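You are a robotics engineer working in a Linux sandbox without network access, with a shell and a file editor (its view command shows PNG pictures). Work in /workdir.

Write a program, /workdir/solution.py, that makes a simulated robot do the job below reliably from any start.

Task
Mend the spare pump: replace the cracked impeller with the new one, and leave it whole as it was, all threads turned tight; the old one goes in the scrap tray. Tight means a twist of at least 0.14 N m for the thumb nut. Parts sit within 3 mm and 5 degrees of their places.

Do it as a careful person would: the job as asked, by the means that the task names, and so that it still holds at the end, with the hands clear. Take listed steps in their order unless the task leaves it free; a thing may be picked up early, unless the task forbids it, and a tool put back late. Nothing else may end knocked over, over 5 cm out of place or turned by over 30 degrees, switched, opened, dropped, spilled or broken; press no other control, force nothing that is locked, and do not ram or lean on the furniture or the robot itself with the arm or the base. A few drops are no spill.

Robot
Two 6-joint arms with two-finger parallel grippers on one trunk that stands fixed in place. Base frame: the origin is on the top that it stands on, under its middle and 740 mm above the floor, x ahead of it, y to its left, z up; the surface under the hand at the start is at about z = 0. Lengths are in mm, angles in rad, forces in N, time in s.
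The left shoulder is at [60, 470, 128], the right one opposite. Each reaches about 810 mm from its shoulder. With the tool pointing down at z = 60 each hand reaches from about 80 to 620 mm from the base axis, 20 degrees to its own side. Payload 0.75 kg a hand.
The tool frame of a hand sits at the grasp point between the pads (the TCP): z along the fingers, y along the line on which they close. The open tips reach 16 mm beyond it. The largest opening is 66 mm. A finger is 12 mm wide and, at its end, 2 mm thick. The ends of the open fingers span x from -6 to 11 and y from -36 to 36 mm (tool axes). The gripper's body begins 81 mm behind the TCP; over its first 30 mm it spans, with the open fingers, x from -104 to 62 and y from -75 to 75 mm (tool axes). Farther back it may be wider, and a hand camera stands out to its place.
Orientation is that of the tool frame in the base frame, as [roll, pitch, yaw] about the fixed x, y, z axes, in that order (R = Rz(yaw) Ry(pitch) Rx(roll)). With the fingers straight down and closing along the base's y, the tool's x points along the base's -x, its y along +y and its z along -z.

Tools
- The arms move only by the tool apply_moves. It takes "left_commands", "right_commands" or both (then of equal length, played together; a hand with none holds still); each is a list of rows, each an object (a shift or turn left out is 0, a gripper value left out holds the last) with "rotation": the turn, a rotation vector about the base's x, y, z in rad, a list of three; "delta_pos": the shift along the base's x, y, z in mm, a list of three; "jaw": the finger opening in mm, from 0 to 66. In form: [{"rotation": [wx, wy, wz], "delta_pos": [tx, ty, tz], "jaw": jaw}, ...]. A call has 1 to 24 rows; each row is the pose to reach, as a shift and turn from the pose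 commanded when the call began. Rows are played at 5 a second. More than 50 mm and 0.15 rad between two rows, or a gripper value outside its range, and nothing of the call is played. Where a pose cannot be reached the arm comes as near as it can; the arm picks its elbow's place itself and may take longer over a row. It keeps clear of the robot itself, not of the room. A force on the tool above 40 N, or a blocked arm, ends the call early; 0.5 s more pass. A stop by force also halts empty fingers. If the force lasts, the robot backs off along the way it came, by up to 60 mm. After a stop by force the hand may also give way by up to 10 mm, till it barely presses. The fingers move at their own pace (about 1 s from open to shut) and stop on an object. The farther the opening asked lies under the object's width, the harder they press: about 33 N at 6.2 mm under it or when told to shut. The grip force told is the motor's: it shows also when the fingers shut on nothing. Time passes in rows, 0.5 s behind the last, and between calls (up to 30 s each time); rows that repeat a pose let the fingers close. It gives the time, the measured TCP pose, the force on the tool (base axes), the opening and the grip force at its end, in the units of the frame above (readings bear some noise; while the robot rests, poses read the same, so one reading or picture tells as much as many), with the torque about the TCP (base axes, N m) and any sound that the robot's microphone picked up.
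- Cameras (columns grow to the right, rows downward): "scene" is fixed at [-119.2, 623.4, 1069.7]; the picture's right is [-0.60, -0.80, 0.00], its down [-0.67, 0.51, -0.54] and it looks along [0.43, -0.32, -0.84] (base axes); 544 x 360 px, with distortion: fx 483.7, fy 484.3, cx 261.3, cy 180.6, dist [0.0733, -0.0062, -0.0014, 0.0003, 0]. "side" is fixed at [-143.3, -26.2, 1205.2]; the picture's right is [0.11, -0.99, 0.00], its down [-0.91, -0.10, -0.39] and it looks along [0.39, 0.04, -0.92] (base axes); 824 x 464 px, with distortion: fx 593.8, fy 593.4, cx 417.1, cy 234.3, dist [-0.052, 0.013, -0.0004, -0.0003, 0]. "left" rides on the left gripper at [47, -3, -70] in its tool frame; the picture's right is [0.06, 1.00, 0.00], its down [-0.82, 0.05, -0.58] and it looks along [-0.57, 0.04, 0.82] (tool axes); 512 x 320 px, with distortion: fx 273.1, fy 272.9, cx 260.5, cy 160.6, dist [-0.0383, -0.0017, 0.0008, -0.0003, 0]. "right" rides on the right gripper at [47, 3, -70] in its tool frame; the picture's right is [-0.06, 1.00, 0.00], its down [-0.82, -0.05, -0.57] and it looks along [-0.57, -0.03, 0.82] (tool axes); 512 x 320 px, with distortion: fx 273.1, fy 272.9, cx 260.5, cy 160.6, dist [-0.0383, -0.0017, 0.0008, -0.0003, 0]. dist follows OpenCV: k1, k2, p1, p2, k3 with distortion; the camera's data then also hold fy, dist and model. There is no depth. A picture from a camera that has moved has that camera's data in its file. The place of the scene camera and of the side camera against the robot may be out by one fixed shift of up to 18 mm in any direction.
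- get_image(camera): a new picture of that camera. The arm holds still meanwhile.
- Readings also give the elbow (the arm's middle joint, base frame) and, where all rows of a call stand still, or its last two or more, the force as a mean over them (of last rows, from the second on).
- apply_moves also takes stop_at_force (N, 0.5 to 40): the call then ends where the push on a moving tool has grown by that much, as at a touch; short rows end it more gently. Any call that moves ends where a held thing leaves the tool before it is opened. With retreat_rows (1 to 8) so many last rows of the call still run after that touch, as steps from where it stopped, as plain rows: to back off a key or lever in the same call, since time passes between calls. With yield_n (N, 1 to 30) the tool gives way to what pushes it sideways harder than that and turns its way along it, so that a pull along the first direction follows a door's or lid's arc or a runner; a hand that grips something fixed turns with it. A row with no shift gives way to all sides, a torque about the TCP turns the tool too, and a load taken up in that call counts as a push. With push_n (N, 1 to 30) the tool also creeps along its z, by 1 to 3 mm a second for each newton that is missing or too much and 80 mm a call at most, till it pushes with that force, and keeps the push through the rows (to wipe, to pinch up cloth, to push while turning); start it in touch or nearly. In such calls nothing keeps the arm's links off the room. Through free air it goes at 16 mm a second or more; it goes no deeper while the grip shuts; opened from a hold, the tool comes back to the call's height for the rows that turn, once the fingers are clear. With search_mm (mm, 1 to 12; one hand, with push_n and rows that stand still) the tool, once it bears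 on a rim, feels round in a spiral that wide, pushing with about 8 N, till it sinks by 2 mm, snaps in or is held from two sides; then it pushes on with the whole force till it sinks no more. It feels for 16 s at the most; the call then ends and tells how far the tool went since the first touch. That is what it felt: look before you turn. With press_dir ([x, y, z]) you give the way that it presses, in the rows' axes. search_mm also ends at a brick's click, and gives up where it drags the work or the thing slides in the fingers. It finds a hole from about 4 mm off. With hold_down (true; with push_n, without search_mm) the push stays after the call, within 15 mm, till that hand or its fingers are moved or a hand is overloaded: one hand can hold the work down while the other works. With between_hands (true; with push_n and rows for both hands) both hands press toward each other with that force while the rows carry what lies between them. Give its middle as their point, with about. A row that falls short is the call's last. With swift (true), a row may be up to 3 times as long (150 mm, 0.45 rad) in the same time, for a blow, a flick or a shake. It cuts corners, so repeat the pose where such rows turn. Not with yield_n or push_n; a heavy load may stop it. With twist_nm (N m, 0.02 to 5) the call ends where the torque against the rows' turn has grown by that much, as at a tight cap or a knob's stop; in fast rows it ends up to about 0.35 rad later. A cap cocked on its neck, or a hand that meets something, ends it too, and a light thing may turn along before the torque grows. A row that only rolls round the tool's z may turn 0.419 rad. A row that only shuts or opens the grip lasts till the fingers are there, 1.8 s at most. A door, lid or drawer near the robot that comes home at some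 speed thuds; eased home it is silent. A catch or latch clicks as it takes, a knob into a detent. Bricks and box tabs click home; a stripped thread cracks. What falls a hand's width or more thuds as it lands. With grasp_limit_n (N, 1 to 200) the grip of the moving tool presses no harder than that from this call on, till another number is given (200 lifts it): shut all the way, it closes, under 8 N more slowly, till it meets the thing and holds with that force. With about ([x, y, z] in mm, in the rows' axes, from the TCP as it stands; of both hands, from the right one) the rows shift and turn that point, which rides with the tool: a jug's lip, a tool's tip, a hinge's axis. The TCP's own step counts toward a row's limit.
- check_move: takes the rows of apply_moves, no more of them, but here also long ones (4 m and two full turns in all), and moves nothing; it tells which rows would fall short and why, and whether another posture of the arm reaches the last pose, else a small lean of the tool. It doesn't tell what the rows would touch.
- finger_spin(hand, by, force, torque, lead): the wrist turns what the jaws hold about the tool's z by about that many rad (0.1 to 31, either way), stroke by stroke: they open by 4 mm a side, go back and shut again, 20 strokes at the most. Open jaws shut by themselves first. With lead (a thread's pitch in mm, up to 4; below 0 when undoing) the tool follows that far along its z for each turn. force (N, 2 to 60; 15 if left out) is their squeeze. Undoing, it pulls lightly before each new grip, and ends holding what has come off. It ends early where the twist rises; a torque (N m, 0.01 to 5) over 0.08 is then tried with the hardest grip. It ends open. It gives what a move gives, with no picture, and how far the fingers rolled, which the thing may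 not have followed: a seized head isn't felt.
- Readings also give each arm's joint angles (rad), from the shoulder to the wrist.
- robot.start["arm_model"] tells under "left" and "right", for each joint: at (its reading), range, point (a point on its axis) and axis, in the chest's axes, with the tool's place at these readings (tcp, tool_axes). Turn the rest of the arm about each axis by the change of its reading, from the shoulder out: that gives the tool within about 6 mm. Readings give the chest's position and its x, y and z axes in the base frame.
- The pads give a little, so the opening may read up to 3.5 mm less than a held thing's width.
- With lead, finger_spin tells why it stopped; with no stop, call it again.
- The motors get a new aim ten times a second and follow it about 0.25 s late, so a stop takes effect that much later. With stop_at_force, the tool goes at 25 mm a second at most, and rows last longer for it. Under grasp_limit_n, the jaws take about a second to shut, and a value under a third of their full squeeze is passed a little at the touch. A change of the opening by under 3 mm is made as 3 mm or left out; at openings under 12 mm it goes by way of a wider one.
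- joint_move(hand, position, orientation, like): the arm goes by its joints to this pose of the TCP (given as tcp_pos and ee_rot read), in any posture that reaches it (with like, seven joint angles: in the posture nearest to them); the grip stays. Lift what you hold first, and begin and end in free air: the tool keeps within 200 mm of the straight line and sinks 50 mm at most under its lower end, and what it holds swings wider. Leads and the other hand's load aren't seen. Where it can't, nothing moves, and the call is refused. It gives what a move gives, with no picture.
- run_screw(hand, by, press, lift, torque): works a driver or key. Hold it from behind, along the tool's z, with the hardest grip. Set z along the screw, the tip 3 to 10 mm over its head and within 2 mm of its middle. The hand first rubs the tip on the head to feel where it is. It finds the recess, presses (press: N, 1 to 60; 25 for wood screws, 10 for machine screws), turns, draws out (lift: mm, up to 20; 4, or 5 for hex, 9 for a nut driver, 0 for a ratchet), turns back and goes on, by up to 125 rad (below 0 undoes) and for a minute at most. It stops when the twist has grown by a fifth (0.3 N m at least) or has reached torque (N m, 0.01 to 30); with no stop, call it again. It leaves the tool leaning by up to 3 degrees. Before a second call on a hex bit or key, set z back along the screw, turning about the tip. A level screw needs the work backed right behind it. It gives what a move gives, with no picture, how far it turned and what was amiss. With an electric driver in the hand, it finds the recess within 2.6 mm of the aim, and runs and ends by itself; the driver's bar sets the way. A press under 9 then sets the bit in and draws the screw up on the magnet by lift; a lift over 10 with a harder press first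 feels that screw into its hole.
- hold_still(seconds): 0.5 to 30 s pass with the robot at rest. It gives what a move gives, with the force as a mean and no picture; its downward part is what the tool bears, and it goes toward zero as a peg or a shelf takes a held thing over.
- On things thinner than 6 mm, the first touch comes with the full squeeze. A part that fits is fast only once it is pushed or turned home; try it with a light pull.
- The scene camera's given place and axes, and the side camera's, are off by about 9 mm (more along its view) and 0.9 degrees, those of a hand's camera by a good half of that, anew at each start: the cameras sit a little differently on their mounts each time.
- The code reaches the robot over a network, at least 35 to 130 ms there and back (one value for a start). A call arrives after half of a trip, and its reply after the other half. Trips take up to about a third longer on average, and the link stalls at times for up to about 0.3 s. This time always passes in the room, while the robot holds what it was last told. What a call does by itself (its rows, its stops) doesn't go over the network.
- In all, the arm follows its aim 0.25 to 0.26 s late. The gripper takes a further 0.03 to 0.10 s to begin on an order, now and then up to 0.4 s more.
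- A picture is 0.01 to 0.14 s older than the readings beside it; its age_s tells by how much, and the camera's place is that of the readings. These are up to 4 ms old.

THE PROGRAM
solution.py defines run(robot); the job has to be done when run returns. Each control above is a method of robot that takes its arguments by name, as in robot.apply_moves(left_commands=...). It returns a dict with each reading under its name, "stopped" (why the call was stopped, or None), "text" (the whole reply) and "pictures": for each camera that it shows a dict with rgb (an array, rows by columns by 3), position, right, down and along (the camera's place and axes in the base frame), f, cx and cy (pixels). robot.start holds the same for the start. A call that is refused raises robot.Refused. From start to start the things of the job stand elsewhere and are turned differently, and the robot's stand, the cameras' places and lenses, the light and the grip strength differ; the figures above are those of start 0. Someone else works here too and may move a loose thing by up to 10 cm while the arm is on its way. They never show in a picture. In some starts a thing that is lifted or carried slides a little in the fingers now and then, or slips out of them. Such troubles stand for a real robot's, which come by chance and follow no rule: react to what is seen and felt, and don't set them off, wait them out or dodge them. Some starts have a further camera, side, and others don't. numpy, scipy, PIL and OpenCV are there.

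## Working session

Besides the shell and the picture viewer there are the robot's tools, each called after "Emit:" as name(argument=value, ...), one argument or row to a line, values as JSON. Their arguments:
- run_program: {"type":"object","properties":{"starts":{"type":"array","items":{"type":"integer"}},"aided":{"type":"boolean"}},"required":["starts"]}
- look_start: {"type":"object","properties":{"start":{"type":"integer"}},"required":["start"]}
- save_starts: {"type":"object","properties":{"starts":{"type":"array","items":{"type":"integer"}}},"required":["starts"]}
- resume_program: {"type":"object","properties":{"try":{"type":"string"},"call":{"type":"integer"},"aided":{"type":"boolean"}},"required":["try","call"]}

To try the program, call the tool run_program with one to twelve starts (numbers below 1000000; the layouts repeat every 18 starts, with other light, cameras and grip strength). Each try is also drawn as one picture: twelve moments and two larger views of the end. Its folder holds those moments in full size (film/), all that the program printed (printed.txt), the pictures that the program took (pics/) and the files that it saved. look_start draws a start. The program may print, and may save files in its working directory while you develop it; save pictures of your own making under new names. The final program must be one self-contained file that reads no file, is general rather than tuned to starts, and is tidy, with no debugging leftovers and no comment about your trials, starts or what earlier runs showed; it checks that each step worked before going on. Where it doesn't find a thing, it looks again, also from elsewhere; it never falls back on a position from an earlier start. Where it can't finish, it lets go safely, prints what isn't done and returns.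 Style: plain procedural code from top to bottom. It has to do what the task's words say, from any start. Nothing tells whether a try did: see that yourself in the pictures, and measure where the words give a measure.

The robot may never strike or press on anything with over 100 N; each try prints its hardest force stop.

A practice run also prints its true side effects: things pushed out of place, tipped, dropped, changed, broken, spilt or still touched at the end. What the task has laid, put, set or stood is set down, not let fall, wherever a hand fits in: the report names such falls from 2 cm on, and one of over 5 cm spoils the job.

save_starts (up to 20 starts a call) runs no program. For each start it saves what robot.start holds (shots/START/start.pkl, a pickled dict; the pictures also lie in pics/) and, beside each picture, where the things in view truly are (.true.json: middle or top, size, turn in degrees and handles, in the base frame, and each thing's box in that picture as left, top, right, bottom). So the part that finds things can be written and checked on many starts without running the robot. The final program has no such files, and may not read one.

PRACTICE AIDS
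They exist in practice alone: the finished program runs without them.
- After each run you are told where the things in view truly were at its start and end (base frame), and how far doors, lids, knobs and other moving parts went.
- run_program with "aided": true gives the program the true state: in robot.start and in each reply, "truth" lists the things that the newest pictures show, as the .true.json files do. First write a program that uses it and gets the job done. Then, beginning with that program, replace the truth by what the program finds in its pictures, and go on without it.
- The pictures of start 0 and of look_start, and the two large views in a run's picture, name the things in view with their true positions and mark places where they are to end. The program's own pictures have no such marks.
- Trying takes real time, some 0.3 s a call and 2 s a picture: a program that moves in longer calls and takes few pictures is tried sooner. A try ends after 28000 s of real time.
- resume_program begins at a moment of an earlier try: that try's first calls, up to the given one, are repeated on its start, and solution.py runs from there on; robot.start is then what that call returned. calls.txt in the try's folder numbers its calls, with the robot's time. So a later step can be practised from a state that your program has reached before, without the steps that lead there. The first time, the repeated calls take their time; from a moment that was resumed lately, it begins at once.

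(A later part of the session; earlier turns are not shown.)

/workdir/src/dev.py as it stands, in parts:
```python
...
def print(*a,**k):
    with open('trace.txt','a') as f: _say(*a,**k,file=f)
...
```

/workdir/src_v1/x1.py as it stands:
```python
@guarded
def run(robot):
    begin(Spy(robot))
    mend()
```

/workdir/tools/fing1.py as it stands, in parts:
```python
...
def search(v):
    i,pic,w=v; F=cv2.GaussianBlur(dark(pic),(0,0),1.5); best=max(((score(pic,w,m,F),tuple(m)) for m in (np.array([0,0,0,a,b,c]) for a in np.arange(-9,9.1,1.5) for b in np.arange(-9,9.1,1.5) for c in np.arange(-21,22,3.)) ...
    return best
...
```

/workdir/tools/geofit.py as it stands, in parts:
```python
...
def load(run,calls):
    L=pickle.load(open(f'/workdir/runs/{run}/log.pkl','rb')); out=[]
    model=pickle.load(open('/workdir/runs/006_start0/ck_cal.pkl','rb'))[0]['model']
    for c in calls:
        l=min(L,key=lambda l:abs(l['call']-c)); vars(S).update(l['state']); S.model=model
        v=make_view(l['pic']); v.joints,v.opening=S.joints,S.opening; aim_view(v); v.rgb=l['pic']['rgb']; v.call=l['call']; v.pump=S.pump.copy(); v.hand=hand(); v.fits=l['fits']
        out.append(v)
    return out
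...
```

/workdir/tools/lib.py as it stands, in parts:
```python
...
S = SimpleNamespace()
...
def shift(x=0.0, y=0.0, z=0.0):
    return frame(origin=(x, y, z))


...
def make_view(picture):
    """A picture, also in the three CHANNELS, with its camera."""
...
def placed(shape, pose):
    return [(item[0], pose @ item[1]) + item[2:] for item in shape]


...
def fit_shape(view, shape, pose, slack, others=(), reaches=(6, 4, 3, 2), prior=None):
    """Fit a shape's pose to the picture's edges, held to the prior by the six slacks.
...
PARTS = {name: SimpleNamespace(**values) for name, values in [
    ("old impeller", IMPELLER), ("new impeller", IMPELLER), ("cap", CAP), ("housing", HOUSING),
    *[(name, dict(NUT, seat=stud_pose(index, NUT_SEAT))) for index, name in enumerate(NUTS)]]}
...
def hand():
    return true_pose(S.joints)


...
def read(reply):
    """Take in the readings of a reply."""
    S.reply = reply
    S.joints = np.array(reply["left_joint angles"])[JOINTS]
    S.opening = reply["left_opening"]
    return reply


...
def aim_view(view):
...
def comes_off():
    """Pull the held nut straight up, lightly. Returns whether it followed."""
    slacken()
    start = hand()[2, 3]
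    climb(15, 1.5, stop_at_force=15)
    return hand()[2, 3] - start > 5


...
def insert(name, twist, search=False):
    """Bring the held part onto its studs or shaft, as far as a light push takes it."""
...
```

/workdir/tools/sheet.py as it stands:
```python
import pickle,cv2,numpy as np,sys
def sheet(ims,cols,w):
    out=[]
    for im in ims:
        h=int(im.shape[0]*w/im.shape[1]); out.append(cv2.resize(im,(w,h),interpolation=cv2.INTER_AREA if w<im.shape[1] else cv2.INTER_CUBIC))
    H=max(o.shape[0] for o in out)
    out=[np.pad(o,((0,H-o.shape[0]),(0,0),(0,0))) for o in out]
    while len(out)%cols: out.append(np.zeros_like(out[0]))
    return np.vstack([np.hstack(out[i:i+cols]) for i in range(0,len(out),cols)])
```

```bash
cd /workdir && sed -n 361,700p src/70_steps.py; cat src/dev.py src/x0.py src/x1.py src/x2.py
```

```text
    free = twists[runs == 1 + np.bincount(runs)[1:].argmax()]
    return free[0], free[-1]


def on_seat(name):
    """Look at a part's place on the pump. Returns how far over its seat it sits, or None if it is not there."""
    item, view, others = PARTS[name], sight_pump(), placed(pump_shape(name), S.pump)
    pose, share = max((fit_shape(view, item.shape, seat_of(name) @ shift(z=rise), [0.005, 0.005, 0.1, 0.2, 0.2, 4], others)
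                       for rise in np.arange(0, item.rest + 5, 3)), key=lambda trial: trial[1])
    if showing(view, name, pose, share) < 0.55:
        S.fitted.pop(name, None)
        return None
    rise = pose[2, 3] - seat_of(name)[2, 3]
    S.fitted[name] = shift(z=rise) @ S.seats[name]
    return rise


def grip_on_pump(name, twist):
    """Grip a part that sits on the pump."""
    S.correction, pose = S.at_pump, S.pump @ S.fitted[name]
    for _ in range(3):
        travel(over(name, pose, twist, 10), PARTS[name].jaw)
        sight_pump()
        if close_on(name, pose, twist):
            return
    raise Failed(f"the {name} could not be gripped")


def comes_off():
    """Pull the held nut straight up, lightly. Returns whether it followed."""
    slacken()
    start = hand()[2, 3]
    climb(15, 1.5, stop_at_force=15)
    return hand()[2, 3] - start > 5


def stroke(name, twist, **options):
    """Turn a gripped nut along its thread to this twist of the wrist. Returns why it was stopped, or None."""
    before, S.held = twist_of(hand()), None
    height = hand()[2, 3] + PITCH * (twist - before) / (2 * np.pi)
    stopped = roll(before - twist, hand_at([*seat_of(name)[:2, 3], height], 0), **options)
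    rise = S.fitted[name][2, 3] - NUT_SEAT + PITCH * (twist_of(hand()) - before) / (2 * np.pi)
    S.fitted[name] = shift(z=np.clip(rise, 0, THREAD)) @ S.seats[name]
    return stopped


def regrip(name, twist):
    """Let go of a nut, turn the wrist back and grip it anew."""
    release(name)
    goal = hand_at(apply(S.pump @ S.fitted[name], [0, 0, PARTS[name].grip]), 0)
    if not roll(twist_of(hand()) - twist, goal):
        S.sag = np.clip((S.sag + S.aim - S.joints) / 2, -0.025, 0.025)
        error = hand()[:3, 3] - goal[:3, 3]
        if norm(error[:2]) < 3.5 and abs(error[2]) < 4.5 and grasp(name):
            return
    back_off(name)
    grip_on_pump(name, twist)


def unscrew(name):
    """Turn a nut off its stud."""
    low, high = sweep(name)
    grip_on_pump(name, low)
    for _ in range(int(14 * 2 * np.pi / (high - low))):
        stroke(name, high)
        if S.fitted[name][2, 3] > NUT_SEAT + THREAD - 0.3:
            S.held, S.grip = name, inv(hand_down([0, 0, hand()[2, 3] - (S.pump @ S.fitted[name])[2, 3]], 0))
            if comes_off():
                del S.fitted[name]
                climb(25)
                return fit_grip(look())
            slacken()
        regrip(name, low)
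    raise Failed(f"the {name} does not come off")


def note_shaft():
    """Take the turn of the square shaft from the vanes of the old impeller."""
    name, S.correction = "old impeller", S.at_pump
    for twist in (twist_of(hand()), 0.9, 0):
        travel(over(name, seat_of(name), twist, 20))
        view = sight_pump()
        pose, share = max((fit_shape(view, PARTS[name].shape, seat_of(name) @ spin(yaw), [0.005, 0.005, 0.3, 0.5, 0.5, 0.5])
                           for yaw in np.arange(6) * np.pi / 12), key=lambda trial: trial[1])
        if share > 0.5:
            seat = S.seats[name] @ spin(heading(inv(seat_of(name)) @ pose))
            S.seats[name] = S.seats["new impeller"] = S.fitted[name] = seat
            return
    raise Failed("the old impeller does not show on the shaft")


def shaft_twist(name):
    """The twist with which to work on the pump's axis; on an impeller the fingers come down over two vanes."""
    twists = twists_for(name, seat_of(name)) if "impeller" in name else [0.9]
    return min(twists, key=lambda twist: abs(twist - 0.9))


def pull_off(name):
    """Lift the housing off its studs, or pull the cap or the impeller off the shaft."""
    item = PARTS[name]
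    if name == "old impeller":
        note_shaft()
    grip_on_pump(name, shaft_twist(name))
    for _ in range(8):
        rise = height_over(seat_of(name)[2, 3])
        if rise > item.entry + 6:
            del S.fitted[name]
            return fit_grip(look())
        climb(max(item.entry + 12 - rise, 15), 3, stop_at_force=20 if name == "housing" else 38)
    raise Failed(f"the {name} does not come off")


def over_seat(name, twist, height):
    """The pose of the hand, nearest to this twist, in which the held part is so high over its seat."""
    symmetry = PARTS[name].symmetry
    poses = [seat_of(name) @ spin(2 * np.pi * k / symmetry) @ shift(z=height) @ inv(S.grip) for k in range(symmetry)]
    return min(poses, key=lambda pose: abs(twist_of(pose) - twist))


def wiggle():
    """Circle and twist the held part a little under a light push, so that it slips off an edge it has caught on."""
    rows = []
    for part in np.arange(1, 25) / 24:
        size, angle = min(1, 4 * part, 6 * (1 - part)), 2 * np.pi * part
        rows.append({"delta_pos": [3.5 * size * np.cos(3 * angle), 3.5 * size * np.sin(3 * angle), 0],
                     "rotation": [0, 0, 0.04 * size * np.sin(2 * angle)]})
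    command(rows, push_n=3)


def insert(name, twist, search=False):
    """Bring the held part onto its studs or shaft, as far as a light push takes it."""
    item, seat, S.correction = PARTS[name], seat_of(name)[:3, 3], S.at_pump
    for _ in range(4):
        travel(over_seat(name, twist, item.entry + 14))
        for _ in range(2):
            fit_grip(look() if name == "housing" else sight_pump())
            line_up(over_seat(name, twist, item.entry + 7), item.grip, 0.4)
        gap = feel_down(seat[2] + item.rest)
        for _ in range(3 if name == "housing" else 1):
            if search or gap > 0.8:
                wiggle() if name == "housing" else command([{}] * 4, push_n=min(item.pushes[0], 15), search_mm=4)
                gap = feel_down(seat[2] + item.rest)
        if gap < 1.8 and norm((hand() @ S.grip)[:2, 3] - seat[:2]) < 4 + 0.1 * item.radius:
            S.fitted[name] = shift(z=max(gap + item.rest, 0)) @ S.seats[name]
            return
        climb(item.entry + 14 - height_over(seat[2]), 4, stop_at_force=25)
    raise Failed(f"the {name} does not go on")


def push_on(name):
    """Put the impeller, the cap or the housing on the pump. Returns whether it shows to be home."""
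    pushes = PARTS[name].pushes
    if name in S.fitted:
        grip_on_pump(name, shaft_twist(name))
        pushes = pushes[-1:]
    else:
        fetch(name)
        insert(name, shaft_twist(name))
    for push in pushes:
        if command([{}] * 15, push_n=push) or height_over(seat_of(name)[2, 3]) < 0.5:
            break
    command([{}] * 4, push_n=2)
    S.fitted[name] = S.seats[name]
    back_off(name)
    rise = on_seat(name)
    if rise is None:
        find_again(name)
    return rise is not None and rise < 1.5


def start_thread(name):
    """Put a nut on its stud and turn it till it no longer lifts off."""
    low, high = sweep(name)
    if name in S.fitted:
        grip_on_pump(name, high)
        feel_down(NUT_SEAT + THREAD)
    else:
        fetch(name)
        insert(name, high - 0.06)
    for _ in range(4):
        roll(twist_of(hand()) - low, twist_nm=0.15)
        if not comes_off():
            S.fitted[name] = shift(z=THREAD - PITCH * (high - low) / (2 * np.pi)) @ S.seats[name]
            return back_off(name)
        del S.fitted[name]
        insert(name, high - 0.06, search=True)
    raise Failed(f"the {name} does not take the thread")


def twist_felt():
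    return S.reply["left_ft_torque"][2]


def turn_left(name):
    """How far a nut is reckoned to have to turn till it is less than a turn over its seat."""
    return (S.fitted[name][2, 3] - NUT_SEAT - 0.6) * 2 * np.pi / PITCH


def run_down(name):
    """Spin a nut down in whole strokes, till it is near its seat or the twist rises."""
    low, high = sweep(name)
    grip_on_pump(name, high)
    while not stroke(name, max(low, high - turn_left(name)), twist_nm=0.22):
        S.idle.append(twist_felt())
        if turn_left(name) < 0.5:
            break
        regrip(name, high)
    back_off(name)


def tighten(name):
    """Turn a nut in short steps. Returns whether the twist, less the wrist's own friction, came well over the mark."""
    low, high = sweep(name)
    grip_on_pump(name, high)
    idle, felt, strained = max(np.median(S.idle or [0]), 0), [0, 0, 0], 0
    while twist_of(hand()) > low + 0.25 and np.mean(felt[-3:]) < TIGHT and strained < 16 and S.opening > S.width - 1.2:
        stroke(name, twist_of(hand()) - (0.2 if felt[-1] < 0.06 else 0.06 if felt[-1] < 0.16 else 0.02))
        felt.append(twist_felt() - idle)
        strained += felt[-1] > 0.12
    back_off(name)
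    return np.mean(felt[-3:]) >= TIGHT or (strained == 16 and np.mean(felt[-8:]) > 0.165)


def screw_on(name):
    """Put a nut on its stud, run it down and turn it tight. Returns whether it shows to be home."""
    start_thread(name)
    for _ in range(8):
        if turn_left(name) > 2:
            run_down(name)
        if tighten(name):
            break
    else:
        raise Failed(f"the {name} does not turn tight")
    rise = on_seat(name)
    if rise is None or rise > 2:
        raise Failed(f"the {name} is tight but not down on the housing")
    return True


# ---------------------------------------------------------------- the job

def find_again(name):
    """See where a part that has left the fingers came to rest: on its seat or on the table."""
    lost = hand() @ S.grip
    S.fitted.pop(name, None)
    back_off(name)
    if norm(lost[:2, 3] - seat_of(name)[:2, 3]) > 15 or on_seat(name) is None:
        S.places[name] = shift(*lost[:2, 3])
        S.fallen.add(name)
        locate(name)


def take_off(name):
    """Take a part off the pump and set it down. Returns whether it is where it belongs."""
    if name in S.fitted:
        unscrew(name) if name in NUTS else pull_off(name)
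        scrap() if name == "old impeller" else park()
    elif name == "old impeller" and not in_tray(S.places[name][:3, 3]):
        fetch(name)
        scrap()
    return name != "old impeller" or in_tray(S.places[name][:3, 3])


def let_go():
    """Get the hand empty and clear: set down what it carries, open it on what is fitted, or find what it has lost."""
    if S.held and has_slipped():
        find_again(S.held)
    elif S.held and S.held not in S.fitted:
        climb(20, stop_at_force=25)
        park()
    else:
        back_off(S.held or NUTS[0])


def see_through(step, name):
    """Do a step till it has worked, beginning afresh where the part slips or anything else goes wrong."""
    setbacks = 0
    for attempt in range(10):
        try:
            if attempt:
                let_go()
            if step(name):
                return
        except Failed as trouble:
            setbacks += not isinstance(trouble, Slipped)
            if setbacks == 3:
                raise
    raise Failed(f"the {name} does not end up where it belongs")


def look_round():
    """Find the pump, the tray and the new impeller, and keep a place free for the housing."""
    views = find_pump(S.robot.start)
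    survey(views)
    S.tray = tray_in(views)
    if S.tray is None:
        find_tray()
    blue = blue_patches(views)
    S.places["new impeller"] = shift(*blue[0]) if blue else S.pump
    if not blue:
        locate("new impeller")
    S.places["housing"] = shift(*free_spot("housing")[:2, 3])


def withdraw():
    """Take the hand up and back to where it started."""
    S.correction = frame()
    travel(leaned(hand_at(S.pump[:3, 3] + [0, 0, 300], 0)))
    go(leaned(hand_at(S.robot.start["left_tcp_pos"], 0)))


def run(robot):
    steps = [(take_off, name, f"take the {name} off") for name in (*NUTS, "housing", "cap")]
    steps += [(take_off, "old impeller", "put the old impeller in the scrap tray")]
    steps += [(push_on, name, f"put the {name} on") for name in ("new impeller", "cap", "housing")]
    steps += [(screw_on, name, f"turn the {name} tight") for name in NUTS]
    try:
        begin(robot)
        look_round()
        while steps:
            see_through(*steps[0][:2])
            steps.pop(0)
        print("Done: the new impeller is in, the pump is closed and tight, and the old impeller is in the tray.")
        withdraw()
    except (Failed, robot.Refused) as trouble:
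        print(f"Stopped: {trouble}. Not done: {'; '.join(text for _, _, text in steps) or 'withdraw the hand'}.")
        try:
            let_go()
            climb(40, stop_at_force=20)
        except (Failed, robot.Refused) as trouble:
            print(f"The hand could not get clear: {trouble}.")

# ================================================================ DEV
import pickle, time as _time, os, traceback
np.set_printoptions(precision=2, suppress=True, linewidth=200)
DEV=SimpleNamespace(n=0,calls=0,log=[],truth={},verbose=True)
_say=print
def print(*a,**k):
    with open('trace.txt','a') as f: _say(*a,**k,file=f)
class Spy:
    def __init__(s,robot): s._r=robot; s.start=robot.start; s.Refused=robot.Refused
    def __getattr__(s,name):
        f=getattr(s._r,name)
        def g(**kw):
            r=f(**kw); DEV.calls+=1
            if name=='get_image': DEV.pic=r['pictures'][kw['camera']]
            if r.get('truth') is not None: DEV.truth=r['truth']
            extra=[l for l in r['text'].split('\n') if not l.startswith(('time:','left_','right_','chest','taken','left joints allow'))]
            extra=[l for l in extra if 'changed by as much as was asked' not in l and not l.startswith('stops so far')]
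            if extra: print('   #%d'%DEV.calls,name,'|',' / '.join(extra))
            return r
        return g
def truth(*names):
    for t in DEV.truth:
        if any(n in t['name'] for n in names): print('   TRUE',t['name'],t.get('centre'),'yaw',t['yaw'],'tilt',t.get('tilt'),t.get('foot_top_z'))
def status(tag=''):
    h=hand(); r=S.reply
    print('   #%d t%.0f'%(DEV.calls,r['time']),tag,'hand',apply(inv(S.pump),h[:3,3]),'lean',np.degrees(h[:2,2]),'yaw%.1f'%np.degrees(hand_yaw(h)),'F',r['left_force'],'Tz',r['left_ft_torque'][2],'jaw',r['left_opening'],'lead',difference(true_pose(S.aim),h)[3:].round(1))
def state(): return {k:v for k,v in vars(S).items() if k not in('robot',)}
def checkpoint(name):
    pickle.dump((state(),DEV.calls),open('ck_%s.pkl'%name,'wb')); print('CK',name,end=' ')
def restore(robot,path):
    st,DEV.calls=pickle.load(open(path,'rb')); vars(S).update(st); S.robot=Spy(robot)
    if 'left_opening' in robot.start: read(robot.start)
    if 'aim' not in st: S.aim=S.joints+SAG; S.sag=SAG; S.fallen=set()
_look=look
def look():
    v=_look(); v.call=DEV.calls
    DEV.log.append(dict(call=DEV.calls,pic=DEV.pic,state=pickle.loads(pickle.dumps({k:x for k,x in state().items() if k not in('reply','sightings','model','room','views','posts')})),fits=[],truth=DEV.truth))
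    return v
_fit_shape=fit_shape
def fit_shape(view,shape,pose,slack,others=(),reaches=(6,4,3,2),prior=None):
    p,q=_fit_shape(view,shape,pose,slack,others,reaches,prior)
    if DEV.log and getattr(view,'call',None)==DEV.log[-1]['call'] and reaches[-1]<=2:
        DEV.log[-1]['fits'].append((q,edges_in_view(view,shape,p,others)[1].astype(np.float32),inv(view.pose)@p))
    return p,q
_fit_pump=fit_pump
def fit_pump(view,pose,*a,**k):
    p,q=_fit_pump(view,pose,*a,**k); d=difference(p@shift(z=120),pose@shift(z=120))
    if DEV.verbose: print('   #%d pump fit %.2f'%(DEV.calls,q),np.degrees(d[:3]),d[3:])
    return p,q
def finish():
    pickle.dump(DEV.log,open('log.pkl','wb'))
def guarded(f):
    def run(robot):
        DEV.log=[]; DEV.calls=0
        try: f(robot)
        except Exception as e: print(traceback.format_exc()); _say('EXC at',DEV.calls,repr(e))
        finish()
    return run
def _trace(name,show=lambda r:'',ck=False):
    f=globals()[name]
    def g(*a,**k):
        if ck:
            checkpoint('%d'%DEV.calls); print('==',name,*[x for x in a if isinstance(x,str)],S.held or '')
            if name=='find_again': print('SLIP',a[0],'at',(hand()@S.grip)[:3,3],'rel',(inv(S.pump)@hand()@S.grip)[:2,3])
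        r=f(*a,**k)
        if not ck: status('%s%s %s'%(name,tuple(np.round(x,2).item() for x in a if isinstance(x,(int,float))),show(r)))
        return r
    globals()[name]=g
for _n in ('unscrew','park','pull_off','scrap','push_on','screw_on','tighten','find_again','turn_over','let_go'): _trace(_n,ck=True)
for _n in ('line_up','roll'): _trace(_n,lambda r:r or '')
for _n in ('lower_to','grasp','feel_down','comes_off'): _trace(_n,lambda r:np.round(float(r),1))
def _quiet(name,show):
    f=globals()[name]
    def g(*a,**k):
        r=f(*a,**k)
        if not DEV.mute: print('   #%d'%DEV.calls,name,*show(r,*a))
        return r
    globals()[name]=g
_quiet('fit_grip',lambda r,v:('share %.2f'%DEV.log[-1]['fits'][-1][0] if DEV.log[-1]['fits'] else 'none',S.grip[:3,3],'tilt',np.degrees(S.grip[:2,2]),'yaw %.1f'%np.degrees(heading(inv(S.grip)))))
_quiet('fit_resting',lambda r,v,n,p,*a:(n,'share %.2f'%r[1],r[0][:3,3],'moved',middle_of(n,r[0])-middle_of(n,p[0]),'tilt %.0f yaw %.1f'%(np.degrees(tilt_of(r[0])),np.degrees(heading(r[0])))))
_quiet('on_seat',lambda r,n:(n,'rise',r,'shares',np.array([f[0] for f in DEV.log[-1]['fits']])))
_quiet('tray_in',lambda r,v:(len(v),None if r is None else (r[:2,3],'%.0f'%np.degrees(heading(r)))))

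DEV.mute=False
_lp=likely_places
def likely_places(*a):
    DEV.mute=True; r=_lp(*a); DEV.mute=False; print('   likely',a[1],[p[:2] for p in r[:4]]); return r
_fi=Failed.__init__
def _finit(s,*a):
    _fi(s,*a)
    if not isinstance(s,Slipped): print('   #%d FAILED'%DEV.calls,*a,'<-',' '.join(f.name for f in traceback.extract_stack()[-7:-1] if f.name!='g'))
Failed.__init__=_finit
_run=run
@guarded
def run(robot):
    _run(Spy(robot))
def wiggle(radius, yaw, push, n=24):
    t=np.arange(1,n+1)/n
    env=np.minimum(1,np.minimum(4*t,6*(1-t)))
    rows=[{"delta_pos":[float(e*radius*np.cos(6*np.pi*k)),float(e*radius*np.sin(6*np.pi*k)),0],"rotation":[0,0,float(e*yaw*np.sin(4*np.pi*k))]} for k,e in zip(t,env)]
    return command(rows,push_n=push)
@guarded
def run(robot):
    restore(robot,'/workdir/runs/038_start4/ck_393.pkl')
    DEV.verbose=False
    name='housing'; item=PARTS[name]
    climb(60)
    for tilt,sh in ((1,0),(2,0),(4,0),(8,0),(16,0),(0,1),(0,3),(0,8)):
        ax=turn([np.radians(tilt),0,0])@hand()[:3,2]
        try: read(S.robot.apply_moves(left_commands=[{"rotation":(0.3*ax).tolist(),"delta_pos":[sh,0,0]},{}])); print('ok',tilt,sh)
        except robot.Refused as e: print('refused',tilt,sh,e)
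    fetch(name); S.correction=S.at_pump; seat=seat_of(name)[:3,3]
    rng=np.random.default_rng(1)
    for k in range(10):
        travel(over_seat(name,0.9,item.entry+14))
        fit_grip(look())
        off=shift(*rng.normal(0,0.7,2)); dy=rng.normal(0,0.012)
        g=over_seat(name,0.9,item.entry+7)
        line_up(off@g@spin(dy),item.grip,0.5)
        gap=feel_down(seat[2]+item.rest)
        def where(): p=inv(seat_of(name))@hand()@S.grip; return p[:3,3],np.degrees(heading(p)).round(1)
        print('TRY',k,off[:2,3],np.degrees(-dy).round(1),'gap %.1f'%gap,*where())
        for j in range(3):
            if gap<1: break
            wiggle(3.5,0.04,3); status('wiggled'); gap=height_over(seat[2]+item.rest)
            print('  WIG gap %.1f'%gap,*where())
        climb(item.entry + 14 - height_over(seat[2]), 4, stop_at_force=25)
```

```bash
cd /workdir && cat tools/t_nut.py tools/show.py tools/sum.py tools/tr.sh; ls runs | tail -30; grep -h fit_grip runs/04[12]*/trace.txt | awk '{print $4}' | sort | uniq -c
```

```text
import sys,pickle; sys.path.insert(0,'/workdir/tools')
import lib
from lib import *
np.set_printoptions(precision=2,suppress=True,linewidth=200)
L=pickle.load(open('/workdir/runs/032_start13/log.pkl','rb'))
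st,_=pickle.load(open('/workdir/runs/031_start13/ck_598.pkl','rb'))
old=lib.edge_offsets
def lin(view, uv, normal, reach):
    steps = np.arange(-reach - 1.5, reach + 1.51, 0.5)
    line = uv[:, None] + normal[:, None] * steps[:, None]
    aside = (normal[:, ::-1] * [1, -1])[:, None]
    profile = np.mean([sample(view.rgb, line + k * aside) for k in (-1, 0, 1)], 0)
    profile = (profile / profile.mean(1)[:, None]) @ np.array([[1/3,1,-.5],[1/3,0,1],[1/3,-1,-.5]])
    slope = norm(profile[:, 4:] - profile[:, :-4], axis=2) / 2
    before, here, after = slope[:, :-2], slope[:, 1:-1], slope[:, 2:]
    peak = (here >= before) & (here > after) & (here > 0.03) & (here > 0.3 * slope.max(1)[:, None])
    offset = steps[3:-3] + 0.25 * (before - after) / np.minimum(before - 2 * here + after, -1e-9)
    return np.where(peak, offset, np.inf)
for op in (old,):
  lib.edge_offsets=op; E=[]
  for l in L:
    if len(l['fits'])<2 or l['call']<620: continue
    vars(S).update(st); vars(S).update(l['state'])
    v=make_view(l['pic']); v.rgb=cv2.GaussianBlur(l['pic']['rgb'].astype(np.float32),(0,0),0.6)+25
    v.joints,v.opening=S.joints,S.opening; aim_view(v)
    for k in range(3):
        pose,share=fit_pump(v,S.pump,0.004,2.0,6,held_shape()); S.correction=S.pump@inv(pose)@S.correction; aim_view(v)
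        fit_grip(v)
    est=apply(inv(S.pump)@hand()@S.grip,[0,0,8])+[150,150,0]
    t=min([t for t in l['truth'] if 'nut' in t['name']],key=lambda t:norm(t['centre']-est))
    E.append(np.r_[t['centre']-est,S.grip[:3,3],np.degrees(S.grip[:2,2]),share])
  E=np.array(E); print(op.__name__,E.mean(0),E.std(0))
"""show.py RUN out cols zoom crop(x0,y0,x1,y1|-) calls... : pictures with fit overlays"""
import sys,pickle; sys.path.insert(0,'/workdir/tools')
from sheet import *
run,out,cols,z,crop=sys.argv[1:6]; z=float(z)
L=pickle.load(open(f'/workdir/runs/{run}/log.pkl','rb')); ims=[]
for c in sys.argv[6:]:
    raw=c.endswith('r'); c=int(c.rstrip('r'))
    l=min(L,key=lambda l:abs(l['call']-c))
    im=cv2.resize(l['pic']['rgb'][:,:,::-1],None,fx=z,fy=z,interpolation=cv2.INTER_CUBIC)
    if not raw:
      for (q,uv,_),col in zip(l['fits'][::-1][:3],[(0,255,0),(255,0,255),(255,255,0)]):
        for u in uv: cv2.circle(im,tuple(int(v) for v in np.round(((u+0.5)*z-0.5)*16)),14,col,-1,cv2.LINE_AA,4)
    if crop!='-':
        x0,y0,x1,y1=[int(int(v)*z) for v in crop.split(',')]; im=im[y0:y1,x0:x1].copy()
    cv2.putText(im,'#%d '%l['call']+' '.join('%.2f'%f[0] for f in l['fits'][-4:]),(5,im.shape[0]-8),0,0.6,(0,255,255),2); ims.append(im)
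cv2.imwrite(f'/workdir/view/{out}.png',sheet(ims,int(cols),ims[0].shape[1]))
import sys,re,glob
for d in sorted(sum([glob.glob(f'/workdir/runs/{a}*') for a in sys.argv[1:]],[]),key=lambda d:(d.split('/')[-1][:3],int(d.split('start')[-1]))):
    L=open(d+'/trace.txt').read().split('\n'); out=[]; tz=None; cur=''
    for l in L:
        m=re.match(r'CK (\d+) == (\w+) ?(.*)',l)
        if m:
            cur=m.group(2)
            if cur=='tighten': tz=[]; out.append(tz)
            else: tz=None
            if cur in('turn_over','let_go'): out.append(cur+m.group(1))
        elif 'roll(' in l and tz is not None and 'jaw 1' in l or (tz is not None and 'roll(' in l and 'jaw 20' in l): tz.append(int(round(100*float(re.search(r'Tz (\S+)',l).group(1)))))
        elif l.startswith('SLIP'): out.append(re.sub(r'\s+',' ',l)[:70]+' after '+prev)
        elif 'passed its limit' in l: out.append('FORCE '+l.split()[0]+' '+cur+' '+re.search(r'at \d+ N',l).group(0))
        elif 'went since' in l: out.append('search'+l.split()[0]+re.search(r'\[.*?\]',l).group(0).replace(' ',''))
        elif 'heard' in l and not re.search('heard: (pop|snap)',l): out.append(l.strip()[:60])
        elif 'on_seat' in l:
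            r=l.split('rise ')[1].split()[0]; out.append('r%.1f'%float(r) if r!='None' else 'rNONE'+l.split()[0])
        elif 'likely' in l: out.append('WIDE')
        elif re.search(r'(grasp\(\)|lower_to\(.*?\)) 0.0',l): out.append('MISS'+l.split()[0])
        elif 'FAILED' in l or 'Error' in l or 'Refused' in l or l.startswith(('Stopped','The hand')): out.append(l.strip()[:150])
        elif l.startswith('Done'): out.append('DONE')
        if m and cur!='find_again': prev=cur+m.group(1)
    print(d.split('/')[-1],' '.join(('T%d'%len(o)+str(o[-4:]).replace(' ','')) if isinstance(o,list) else o for o in out))
#!/bin/bash
# tr.sh RUN from to
awk -v a=$2 -v b=$3 '{ if (match($0,/(#|CK )[0-9]+/)) { s=substr($0,RSTART,RLENGTH); gsub(/[^0-9]/,"",s); n=s+0 } if (n>=a && n<=b) print }' /workdir/runs/$1/trace.txt | grep -v "| stops so far: [0-9]*, the hardest at [0-9]* N$" | sed 's/  */ /g' | cut -c1-${4:-190}
031_start14
031_start16
031_start17
031_start4
031_start5
031_start8
031_start9
032_start13
033_start13
034_start14
035_start14
036_start9
037_start9
038_start13
038_start14
038_start4
038_start9
039_start4
040_start4
041_start17
041_start4
041_start5
041_start8
042_start10
042_start11
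042_start12
042_start15
042_start5
042_start6
042_start7
      1 0.17
      2 0.19
      2 0.22
      1 0.37
      1 0.41
      1 0.42
      1 0.46
      1 0.58
      1 0.64
      1 0.67
      1 0.71
      4 0.72
      1 0.73
      6 0.74
      1 0.77
      1 0.78
      4 0.80
      8 0.81
      6 0.82
      7 0.83
      3 0.84
     12 0.85
      1 0.86
      7 0.87
      6 0.88
     13 0.89
      5 0.90
     13 0.91
      5 0.92
     13 0.93
      7 0.94
      1 0.95
     10 0.96
      8 0.97
      7 0.98
      1 0.99
     25 1.00
```

```bash
cd /workdir && cat > tools/t_grip.py <<'E'
import sys,pickle,re,glob,time; sys.path.insert(0,'/workdir/tools')
import lib
from lib import *
np.set_printoptions(precision=1,suppress=True,linewidth=200)
def multi(view):
    pads = shift(z=10)
    shape = placed(PARTS[S.held].shape, inv(pads) @ S.grip)
    trials=[fit_shape(view, shape, hand() @ pads @ shift(x,0,z), [0.01, 0.04, 0.08, 2.0, 0.4, 1.5], reaches=(10, 6, 4, 3, 2)) for x,z in ((0,0),(0,4),(0,-4),(0,8),(3,0),(-3,0),(3,4),(-3,4))]
    return [(q,inv(hand()) @ pose @ inv(pads) @ S.grip) for pose,q in trials]
for d in sorted(glob.glob('/workdir/runs/04[12]*')):
    calls={int(m.group(1)):float(m.group(2)) for m in re.finditer(r'#(\d+) fit_grip share (\S+)',open(d+'/trace.txt').read())}
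    L=pickle.load(open(d+'/log.pkl','rb'))
    st,_=pickle.load(open(sorted(glob.glob(d+'/ck_*'))[0],'rb'))
    for l in L:
        if l['call'] not in calls or calls[l['call']]>0.78: continue
        vars(S).update(st); vars(S).update(l['state'])
        v=make_view(l['pic']); v.joints,v.opening=S.joints,S.opening; aim_view(v)
        t=time.time(); R=multi(v)
        q,g=max(R,key=lambda r:r[0])
        print(d[-11:],l['call'],S.held,calls[l['call']],'guess',S.grip[:3,3],'shares',' '.join('%.2f'%r[0] for r in R),'best',g[:3,3],np.degrees(g[:2,2]),'%.2fs'%(time.time()-t))
E
OMP_NUM_THREADS=1 python3 tools/t_grip.py
```

```text
041_start17 246 housing 0.74 guess [ 1.2  0.  62.2] shares 0.74 0.74 0.74 0.28 0.75 0.75 0.32 0.74 best [ 0.5  0.2 62. ] [ 0.4 -0.3] 0.15s
041_start17 642 second nut 0.74 guess [ 0.1 -0.  21.9] shares 0.77 0.74 0.77 0.20 0.74 0.54 0.27 0.74 best [ 0.5 -0.  21.2] [-0.4 -0.3] 0.10s
/041_start4 501 first nut 0.22 guess [ 1.8  0.  21.1] shares 0.23 0.83 0.31 0.79 0.89 0.32 0.85 0.14 best [ 3.4 -0.1 23.8] [-0.3 -0. ] 0.09s
/041_start4 505 first nut 0.64 guess [ 1.8  0.  21.1] shares 0.89 0.83 0.36 0.75 0.85 0.38 0.83 0.27 best [ 3.1 -0.  24.5] [-0.6  0. ] 0.09s
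/041_start4 518 first nut 0.74 guess [ 3.1 -0.1 22.4] shares 0.76 0.80 0.67 0.17 0.50 0.70 0.28 0.76 best [ 1.2  0.3 25.3] [3.3 0.2] 0.09s
/041_start4 524 first nut 0.74 guess [ 1.7  0.1 24.2] shares 0.74 0.80 0.87 0.27 0.80 0.74 0.12 0.77 best [ 1.6 -0.1 24. ] [4.1 0.1] 0.09s
/041_start4 535 first nut 0.72 guess [ 1.4  0.  24.6] shares 0.71 0.77 0.30 0.79 0.70 0.33 0.75 0.65 best [ 0.9  0.3 28.3] [4.  0.1] 0.09s
042_start10 74 first nut 0.67 guess [-0.   0.  27.3] shares 0.83 0.24 0.93 0.30 0.29 0.83 0.29 0.59 best [ 0.8  0.1 22.3] [-1. -0.] 0.11s
042_start11 245 housing 0.71 guess [ 0.9  0.  62.9] shares 0.71 0.72 0.71 0.38 0.71 0.72 0.34 0.72 best [ 0.7 -0.  62.3] [0.3 0.1] 0.16s
042_start11 361 new impeller 0.58 guess [-0.3  0.  30. ] shares 0.62 0.96 0.48 0.97 0.97 0.39 0.96 0.45 best [-0.1  0.1 35.7] [-0.6 -0.1] 0.12s
042_start11 371 new impeller 0.46 guess [ 0.6 -0.2 27.7] shares 0.46 0.59 0.43 0.54 0.57 0.48 0.54 0.48 best [ 0.2 -1.2 31.3] [6.  0.4] 0.12s
042_start11 381 new impeller 0.37 guess [ 0.6 -0.2 27.7] shares 0.44 0.57 0.33 0.54 0.49 0.36 0.56 0.31 best [ 0.3 -0.9 34.6] [1.7 0.2] 0.13s
042_start12 225 housing 0.73 guess [ 0.5  0.  63.3] shares 0.73 0.73 0.73 0.40 0.73 0.73 0.42 0.72 best [ 1.   0.2 63. ] [-0.2 -0.2] 0.16s
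042_start12 430 housing 0.72 guess [ 0.3  0.  62.5] shares 0.72 0.72 0.72 0.31 0.73 0.72 0.26 0.72 best [ 0.3  0.1 61.3] [-0.2 -0.2] 0.16s
042_start12 433 housing 0.74 guess [ 0.3  0.1 61.3] shares 0.74 0.72 0.74 0.35 0.74 0.74 0.28 0.73 best [ 0.3  0.1 61.3] [-0.2 -0.2] 0.16s
042_start12 596 second nut 0.77 guess [-2.1  0.  21.4] shares 0.77 0.78 0.79 0.18 0.77 0.63 0.23 0.68 best [-0.7  0.1 20. ] [-0.2 -0.2] 0.09s
042_start15 241 housing 0.74 guess [-0.3  0.  62. ] shares 0.74 0.74 0.74 0.31 0.74 0.74 0.31 0.74 best [-0.3 -0.1 61.4] [0.3 0.1] 0.15s
/042_start6 76 first nut 0.17 guess [-0.   0.  24.4] shares 0.19 0.15 0.87 0.33 0.17 0.79 0.27 0.14 best [-2.3  0.2 19.4] [ 0.7 -0.1] 0.09s
/042_start6 209 third nut 0.19 guess [-0.   0.  26.6] shares 0.21 0.24 0.92 0.26 0.24 0.85 0.39 0.33 best [-1.9 -0.2 21.4] [0.5 0. ] 0.09s
/042_start6 235 housing 0.78 guess [ 1.3  0.  63.1] shares 0.78 0.78 0.78 0.26 0.78 0.77 0.35 0.78 best [ 1.1  0.  62.9] [ 0.3 -0. ] 0.15s
/042_start6 371 new impeller 0.41 guess [-0.5  0.  28.9] shares 0.40 0.88 0.41 0.89 0.89 0.38 0.89 0.45 best [ 0.  0. 36.] [-0.2  0. ] 0.12s
/042_start6 375 new impeller 0.42 guess [-0.5  0.  28.9] shares 0.44 0.89 0.48 0.91 0.89 0.42 0.89 0.38 best [-0.3 -0.  36.4] [-0.1  0.1] 0.13s
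/042_start6 447 housing 0.72 guess [ 0.6  0.  63.2] shares 0.72 0.72 0.72 0.25 0.37 0.72 0.16 0.72 best [ 0.1  0.1 62.8] [-0.3 -0.1] 0.15s
/042_start6 452 housing 0.72 guess [ 0.1  0.1 62.8] shares 0.73 0.72 0.72 0.24 0.72 0.72 0.24 0.72 best [ 0.1  0.1 62.8] [-0.3 -0.1] 0.15s
/042_start7 63 first nut 0.19 guess [-0.   0.  27.7] shares 0.23 0.24 0.89 0.26 0.15 0.89 0.24 0.22 best [-2.6  0.3 23.2] [-0.2 -0.1] 0.10s
/042_start7 186 third nut 0.22 guess [-0.   0.  25.8] shares 0.30 0.26 0.90 0.24 0.25 0.92 0.29 0.20 best [-3.3  0.1 22.2] [-0.2 -0.1] 0.10s
```

```bash
cd /workdir && tools/tr.sh 042_start11 352 420 210; echo; tools/tr.sh 042_start12 150 168 230
```

```text
 #353 t606 roll(-0.76,) hand [ 15.3 146.01 197.59] lean [0.09 0.06] yaw21.6 F [-0.6, -0.3, -2.3] Tz 0.01 jaw 15.2 lead [ 5.4 -0.6 5.7]
 #356 pump fit 0.88 [0.06 0.04 0.01] [-0.61 -0.06 -0.37]
 #356 fit_grip share 0.96 [-0.27 0.03 29.99] tilt [-0.37 -0.16] yaw 89.6
 #360 t616 line_up(30, 0.4) hand [ -0.52 -0.18 151.02] lean [ 0.21 -0.08] yaw-1.2 F [0.2, -1.1, 2.5] Tz -0.01 jaw 15.2 lead [ 2.7 -0.1 -0.7]
 #361 pump fit 0.92 [-0.04 0.11 0.01] [-0.05 0.14 -0.21]
 #361 fit_grip share 0.58 [ 0.61 -0.19 27.65] tilt [ 3.1 -0.09] yaw 90.0
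 #362 t618 line_up(30, 0.4) hand [ 1.83 0.19 148.62] lean [-2.8 -0.08] yaw-0.9 F [-0.2, -1.0, 1.8] Tz 0.02 jaw 15.2 lead [ 2.9 -0.1 -0.8]
 #365 t622 feel_down(102.5,) 7.3 hand [ 2.06 0.03 137.36] lean [-2.51 -0.59] yaw-1.4 F [-1.4, -0.1, 11.2] Tz 0.02 jaw 15.2 lead [ 2.6 0.1 -4.2]
 #366 apply_moves | the left tool went since the first touch: [-0.2, 0.7, -4.8]
 #367 t640 feel_down(102.5,) 2.6 hand [ 1.98 0.27 132.72] lean [-2.69 -0.96] yaw-1.8 F [-5.1, -1.1, 15.8] Tz 0.04 jaw 15.2 lead [-0. 0. -2.5]
 #371 pump fit 0.90 [ 0. -0.04 -0.01] [ 0.12 -0.04 0.2 ]
 #371 fit_grip share 0.46 [ 0.61 -0.19 27.65] tilt [ 3.1 -0.09] yaw 90.0
 #380 t661 line_up(30, 0.4) hand [ 0.58 -0.51 150.66] lean [-3.12 -0.37] yaw-1.0 F [-5.6, 6.5, 15.7] Tz 0.04 jaw 15.0 lead [ 2.8 -0.1 -0.8]
 #381 pump fit 0.89 [-0.03 0.02 0.06] [ 0.28 -0.5 -0.18]
 #381 fit_grip share 0.37 [ 0.61 -0.19 27.65] tilt [ 3.1 -0.09] yaw 90.0
 #382 apply_moves | stopped in row 6 (left hand): the held thing left the tool; the commanded pose is now the measured one
CK 382 == let_go new impeller
CK 382 == find_again new impeller new impeller
SLIP new impeller at [263.6 191.2 118.43] rel [ 2.49 -1.94]
 #386 pump fit 0.82 [0.03 0.04 0.05] [ 0.15 0.04 -0.08]
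 #386 on_seat new impeller rise None shares [0.82 0.3 0.3 0.42 0.49 0.49 0.46 0.46 0.47]
 #388 t670 roll(0.92,) hand [ 3.65 -2.95 185.17] lean [-0.45 -0.29] yaw-53.5 F [1.0, -3.1, -2.2] Tz -0.02 jaw 30.0 lead [0.7 0.5 5.5]
 likely new impeller []
 #391 t674 roll(-2.22,) hand [-30.37 43.23 219.32] lean [1.18 0.63] yaw73.1 F [0.2, -0.4, -0.7] Tz 0.02 jaw 66.0 lead [-0. 0.4 0.5]
 likely new impeller []
 #394 t680 roll(4.46,) hand [-18.42 -51.69 214.86] lean [-1.53 0.71] yaw171.5 F [-2.4, 3.0, -1.5] Tz 0.01 jaw 66.0 lead [ 0.1 -0.9 1.5]
 likely new impeller []
 #397 t684 roll(-2.23,) hand [ 59.5 1.35 212.37] lean [ 0.42 -0.89] yaw-47.6 F [3.3, -4.3, 1.7] Tz 0.0 jaw 66.0 lead [-1.3 2.3 4.2]
 likely new impeller []
 #400 t691 roll(-2.28,) hand [-49.52 68.23 293.47] lean [1.54 0.18] yaw77.4 F [0.2, -0.2, 0.2] Tz -0.01 jaw 66.0 lead [-1.2 1.3 -1.9]
 likely new impeller []
 #403 t699 roll(4.57,) hand [-29.92 -74.19 288.69] lean [-1.38 0.92] yaw165.0 F [-0.8, 2.3, -0.8] Tz 0.04 jaw 66.0 lead [-1.9 -0.1 0.9]
 likely new impeller []
 #405 FAILED the new impeller was not found <- see_through let_go find_again locate
CK 405 == let_go 
CK 408 == push_on new impeller 
 #409 t709 roll(-2.29,) hand [ 82.17 2.65 313.65] lean [-1.28 0.38] yaw-44.4 F [2.8, -1.7, 1.1] Tz -0.02 jaw 30.9 lead [-2.9 4.1 4.7]
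 likely new impeller []
 #412 t715 roll(-2.23,) hand [-31.92 46.35 216.18] lean [1.39 0.63] yaw73.8 F [0.9, -0.3, -0.1] Tz -0.05 jaw 66.0 lead [-0.8 1.2 -0. ]
 likely new impeller []
 #415 t721 roll(4.45,) hand [-18.78 -51.09 214.49] lean [-1.33 0.36] yaw171.9 F [-3.3, 3.8, -1.6] Tz -0.02 jaw 66.0 lead [-0.3 -0.7 1.8]
 likely new impeller []
 #418 t725 roll(-2.24,) hand [ 58.38 0.86 211.76] lean [ 0.33 -0.81] yaw-47.1 F [3.1, -4.3, 0.4] Tz -0.01 jaw 66.0 lead [-0.6 2.8 5.1]
 likely new impeller []

 #154 t287 line_up() hand [-19.96 -43.22 160.57] lean [0.07 0.25] yaw127.1 F [-0.6, -3.0, 1.7] Tz 0.05 jaw 31.1 lead [ 2.5 -1.1 -0.6]
 #156 t290 lower_to(145.7,) 1.0 hand [-20.18 -42.47 146.33] lean [ 0.16 -0.2 ] yaw127.0 F [0.4, -0.2, 1.7] Tz 0.03 jaw 31.1 lead [ 2.7 -1.7 -3.8]
 #157 t291 grasp() 1.0 hand [-20.77 -43.39 146.33] lean [ 0.1 -0.45] yaw127.0 F [-1.3, 1.2, 5.9] Tz 0.02 jaw 19.6 lead [ 3.3 -0.8 -3.8]
 #158 apply_moves | stopped in row 4 (left hand): the force on the tool passed its limit at 40 N (the readings are from after the stop); the commanded pose is now the measured one
 #158 t292 roll(-5.4,) stopped in row 4 (left hand): the force on the tool passed its limit at 40 N (the readings are from after the stop); the commanded pose is now the measured one hand [-21.23 -42.85 146.39] lean [0.11 0.02] ya
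 #160 t295 roll(0.19,) hand [-20.82 -44.19 147.83] lean [-0.1 -0.31] yaw127.0 F [-1.0, 2.5, -1.6] Tz 0.01 jaw 31.1 lead [ 0.8 -1.1 1.8]
 #161 t296 grasp() 1.0 hand [-20.56 -43.73 147.83] lean [-0.23 -0.22] yaw126.7 F [0.2, 1.8, 0.3] Tz 0.01 jaw 19.9 lead [ 0.6 -1.6 1.8]
 #162 t300 roll(-5.41,) hand [-21.32 -44.16 148.95] lean [-1.17 0.69] yaw76.3 F [0.4, -1.7, 3.3] Tz -0.01 jaw 19.2 lead [ 1.6 -0.7 2.4]
 #164 t305 roll(5.4,) hand [-20.24 -46.26 145.43] lean [-0.1 -0.02] yaw127.2 F [-0.6, -3.8, -0.8] Tz -0.02 jaw 31.1 lead [0.4 1.3 3.8]
 #165 t307 grasp() 1.0 hand [-19.32 -45.1 144.85] lean [-0.04 0.23] yaw126.9 F [0.4, -2.6, -0.8] Tz -0.02 jaw 19.6 lead [-0.5 0.2 4.4]
 #166 t310 roll(-5.4,) hand [-21.32 -46.07 146. ] lean [-1.09 0.3 ] yaw76.0 F [1.2, -8.9, -1.0] Tz -0.03 jaw 19.2 lead [1.4 2.6 2.8]
 #168 t315 roll(5.4,) hand [-20.53 -44.65 146.7 ] lean [-0.02 0.11] yaw127.4 F [1.2, -6.1, 0.6] Tz -0.03 jaw 31.5 lead [0.6 1.2 3.7]
```

```bash
cd /workdir && python3 - <<'E'
import re,glob
import numpy as np
R=[]
for d in sorted(glob.glob('runs/04[12]*')):
    L=open(d+'/trace.txt').read().split('\n'); z=None; cur=''
    for l in L:
        m=re.match(r'CK (\d+) == (\w+)',l)
        if m: cur=m.group(2)
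        m=re.search(r'hand \[\s*(\S+)\s+(\S+)\s+(\S+?)\s*\].* F \[(.*?)\]',l)
        if m:
            zz=float(m.group(3))
            if 'comes_off' in l: R.append((cur,l.split('comes_off()')[1].split()[0],round(zz-z,1),float(m.group(4).split(',')[2]),d[-11:],l.split()[0]))
            z=zz
for c in ('unscrew','screw_on'):
  for v in ('0.0','1.0'):
    r=[x for x in R if x[0]==c and x[1]==v]
    print(c,v,len(r),sorted([(x[2],x[3]) for x in r]))
E
tools/tr.sh 042_start10 335 420 200 | grep -v "pump fit" | head -60
```

```text
unscrew 0.0 32 [(-0.9, 0.2), (-0.6, 5.9), (-0.4, 1.8), (-0.2, 2.2), (0.0, -0.5), (0.0, -0.4), (0.0, -0.3), (0.0, 0.5), (-0.0, 2.2), (0.0, 3.1), (-0.0, 5.4), (0.0, 5.5), (0.1, 2.8), (0.1, 3.3), (0.1, 4.1), (0.3, -0.1), (0.3, 0.4), (0.4, 3.3), (0.4, 3.6), (0.4, 6.9), (0.5, 0.5), (0.6, -1.8), (0.6, 0.5), (0.6, 3.3), (0.6, 3.9), (0.6, 4.1), (0.6, 5.8), (0.7, 4.8), (0.8, 5.3), (0.9, 1.4), (1.5, 4.6), (1.9, 4.4)]
unscrew 1.0 33 [(7.8, -3.4), (8.2, -4.3), (8.3, -3.7), (8.6, -2.1), (8.7, -4.0), (8.7, -3.6), (8.8, -3.1), (9.0, -4.1), (9.0, -2.8), (9.3, -4.1), (9.3, -4.1), (9.4, -3.1), (9.6, -3.1), (9.7, -3.8), (9.7, -3.6), (9.7, -3.2), (9.7, -2.6), (9.9, -4.0), (10.1, -2.7), (10.2, -3.6), (10.2, -3.0), (10.3, -2.9), (10.3, -2.9), (10.6, -2.9), (10.8, -4.1), (10.8, -3.3), (10.8, -3.0), (11.1, -4.1), (11.1, -3.3), (11.3, -3.1), (11.7, -3.2), (11.8, -2.9), (12.1, -3.8)]
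screw_on 0.0 25 [(-0.1, 1.5), (-0.0, -1.8), (0.0, -0.3), (0.2, 6.4), (0.4, -0.1), (0.4, 0.5), (0.4, 1.9), (0.4, 5.0), (0.4, 6.0), (0.4, 6.4), (0.6, -0.2), (0.6, 3.3), (0.7, 0.7), (0.9, 3.9), (1.0, 4.8), (1.4, 3.8), (1.5, 6.5), (2.1, 6.2), (2.5, -22.2), (2.6, 5.3), (3.1, 4.8), (3.5, 6.9), (4.1, 4.1), (4.4, -25.7), (4.8, -22.7)]
screw_on 1.0 3 [(5.1, -23.7), (6.0, -23.4), (7.4, -24.9)]
 #339 t558 feel_down(102.5,) 2.7 hand [ 2.01 0.33 138.18] lean [ 0.35 -0.78] yaw-0.6 F [-1.0, -0.3, 9.0] Tz 0.01 jaw 15.1 lead [ 2.8 -0.6 -5.7]
 #340 apply_moves | the left tool went since the first touch: [0.0, -0.4, -7.5]
 #341 t576 feel_down(102.5,) -4.7 hand [ 2.16 -0.25 130.72] lean [ 0.21 -1.07] yaw-1.6 F [-8.2, 6.9, 15.6] Tz 0.01 jaw 15.1 lead [ 0.1 -0.2 -2.1]
 #344 apply_moves | stopped in row 5 (left hand): the force on the tool passed its limit at 42 N (the readings are from after the stop); the commanded pose is now the measured one
 #349 on_seat new impeller rise 13.60647157948172 shares [0.6 0.38 0.53 0.54 0.54 0.76 0.77 0.5 0.53]
CK 349 == let_go 
CK 352 == push_on new impeller 
 #359 t603 line_up() hand [ 0.34 0.71 143. ] lean [-0.12 0.06] yaw0.2 F [0.6, 0.2, 2.4] Tz 0.01 jaw 30.4 lead [ 2.9 -0.4 -0.6]
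 #362 t606 lower_to(128.61,) 1.0 hand [ 0.88 -0.21 127.98] lean [ 0.03 -0.18] yaw0.0 F [1.6, -1.7, 1.9] Tz 0.01 jaw 30.4 lead [ 2.3 0.6 -1.2]
 #363 t607 grasp() 1.0 hand [ 0.99 -0.38 127.98] lean [ 0.06 -0.23] yaw0.2 F [0.3, -0.2, 7.0] Tz 0.0 jaw 15.1 lead [ 2.2 0.8 -1.2]
 #369 on_seat new impeller rise 12.149701669837768 shares [0.67 0.43 0.61 0.61 0.77 0.77 0.77 0.53 0.52]
CK 369 == let_go 
CK 372 == push_on new impeller 
 #379 t630 line_up() hand [ -0.63 -0.28 141.51] lean [-0.12 0.23] yaw-0.2 F [-0.2, -1.0, 1.7] Tz 0.04 jaw 30.2 lead [ 2.9 -0.3 -0.6]
 #382 t633 lower_to(127.15,) 1.0 hand [ -0.7 -0.29 126.93] lean [-0.06 0.13] yaw-0.3 F [1.3, -0.7, 2.6] Tz 0.0 jaw 30.2 lead [ 2.9 -0.3 -1.3]
 #383 t634 grasp() 1.0 hand [ -0.89 0.03 126.36] lean [-0.09 0.18] yaw-0.3 F [0.5, -3.4, 5.4] Tz 0.01 jaw 15.1 lead [ 3.1 -0.6 -0.7]
 #389 on_seat new impeller rise 6.183594361685721 shares [0.69 0.79 0.77 0.77 0.83 0.59 0.59 0.28 0.28]
CK 389 == let_go 
CK 392 == push_on new impeller 
 #397 t653 line_up() hand [ 0.13 -0.02 137.02] lean [ 0.33 -0.24] yaw0.2 F [-0.3, -1.4, 1.4] Tz -0.02 jaw 30.2 lead [ 2.9 -0.4 -0.6]
 #399 t655 lower_to(121.18,) 1.0 hand [ 0.04 0.71 121.77] lean [ 0.27 -0.14] yaw0.1 F [-0.1, -1.0, 2.2] Tz 0.0 jaw 30.2 lead [ 3. -1.1 -0.6]
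 #400 t656 grasp() 1.0 hand [ 0.34 0.2 121.78] lean [ 0.36 -0.29] yaw0.1 F [-0.6, 0.0, 7.3] Tz -0.03 jaw 15.1 lead [ 2.6 -0.6 -0.6]
 #406 on_seat new impeller rise 0.22601730255442476 shares [0.89 0.82 0.83 0.6 0.44 0.45 0.32 0.22 0.23]
CK 406 == push_on cap 
 #411 fit_resting cap share 1.20 [384.24 223.66 -0. ] moved [ 0.47 0.45 -0. ] tilt 0 yaw 0.7
 #414 t674 roll(-0.45,) hand [131.06 70.23 186. ] lean [-0.07 0. ] yaw39.9 F [1.6, -0.2, -1.5] Tz 0.0 jaw 66.0 lead [ 0.5 -1.2 10.9]
 #418 fit_resting cap share 1.20 [384.43 223.23 0.01] moved [ 0.18 -0.43 0. ] tilt 0 yaw 2.2
```

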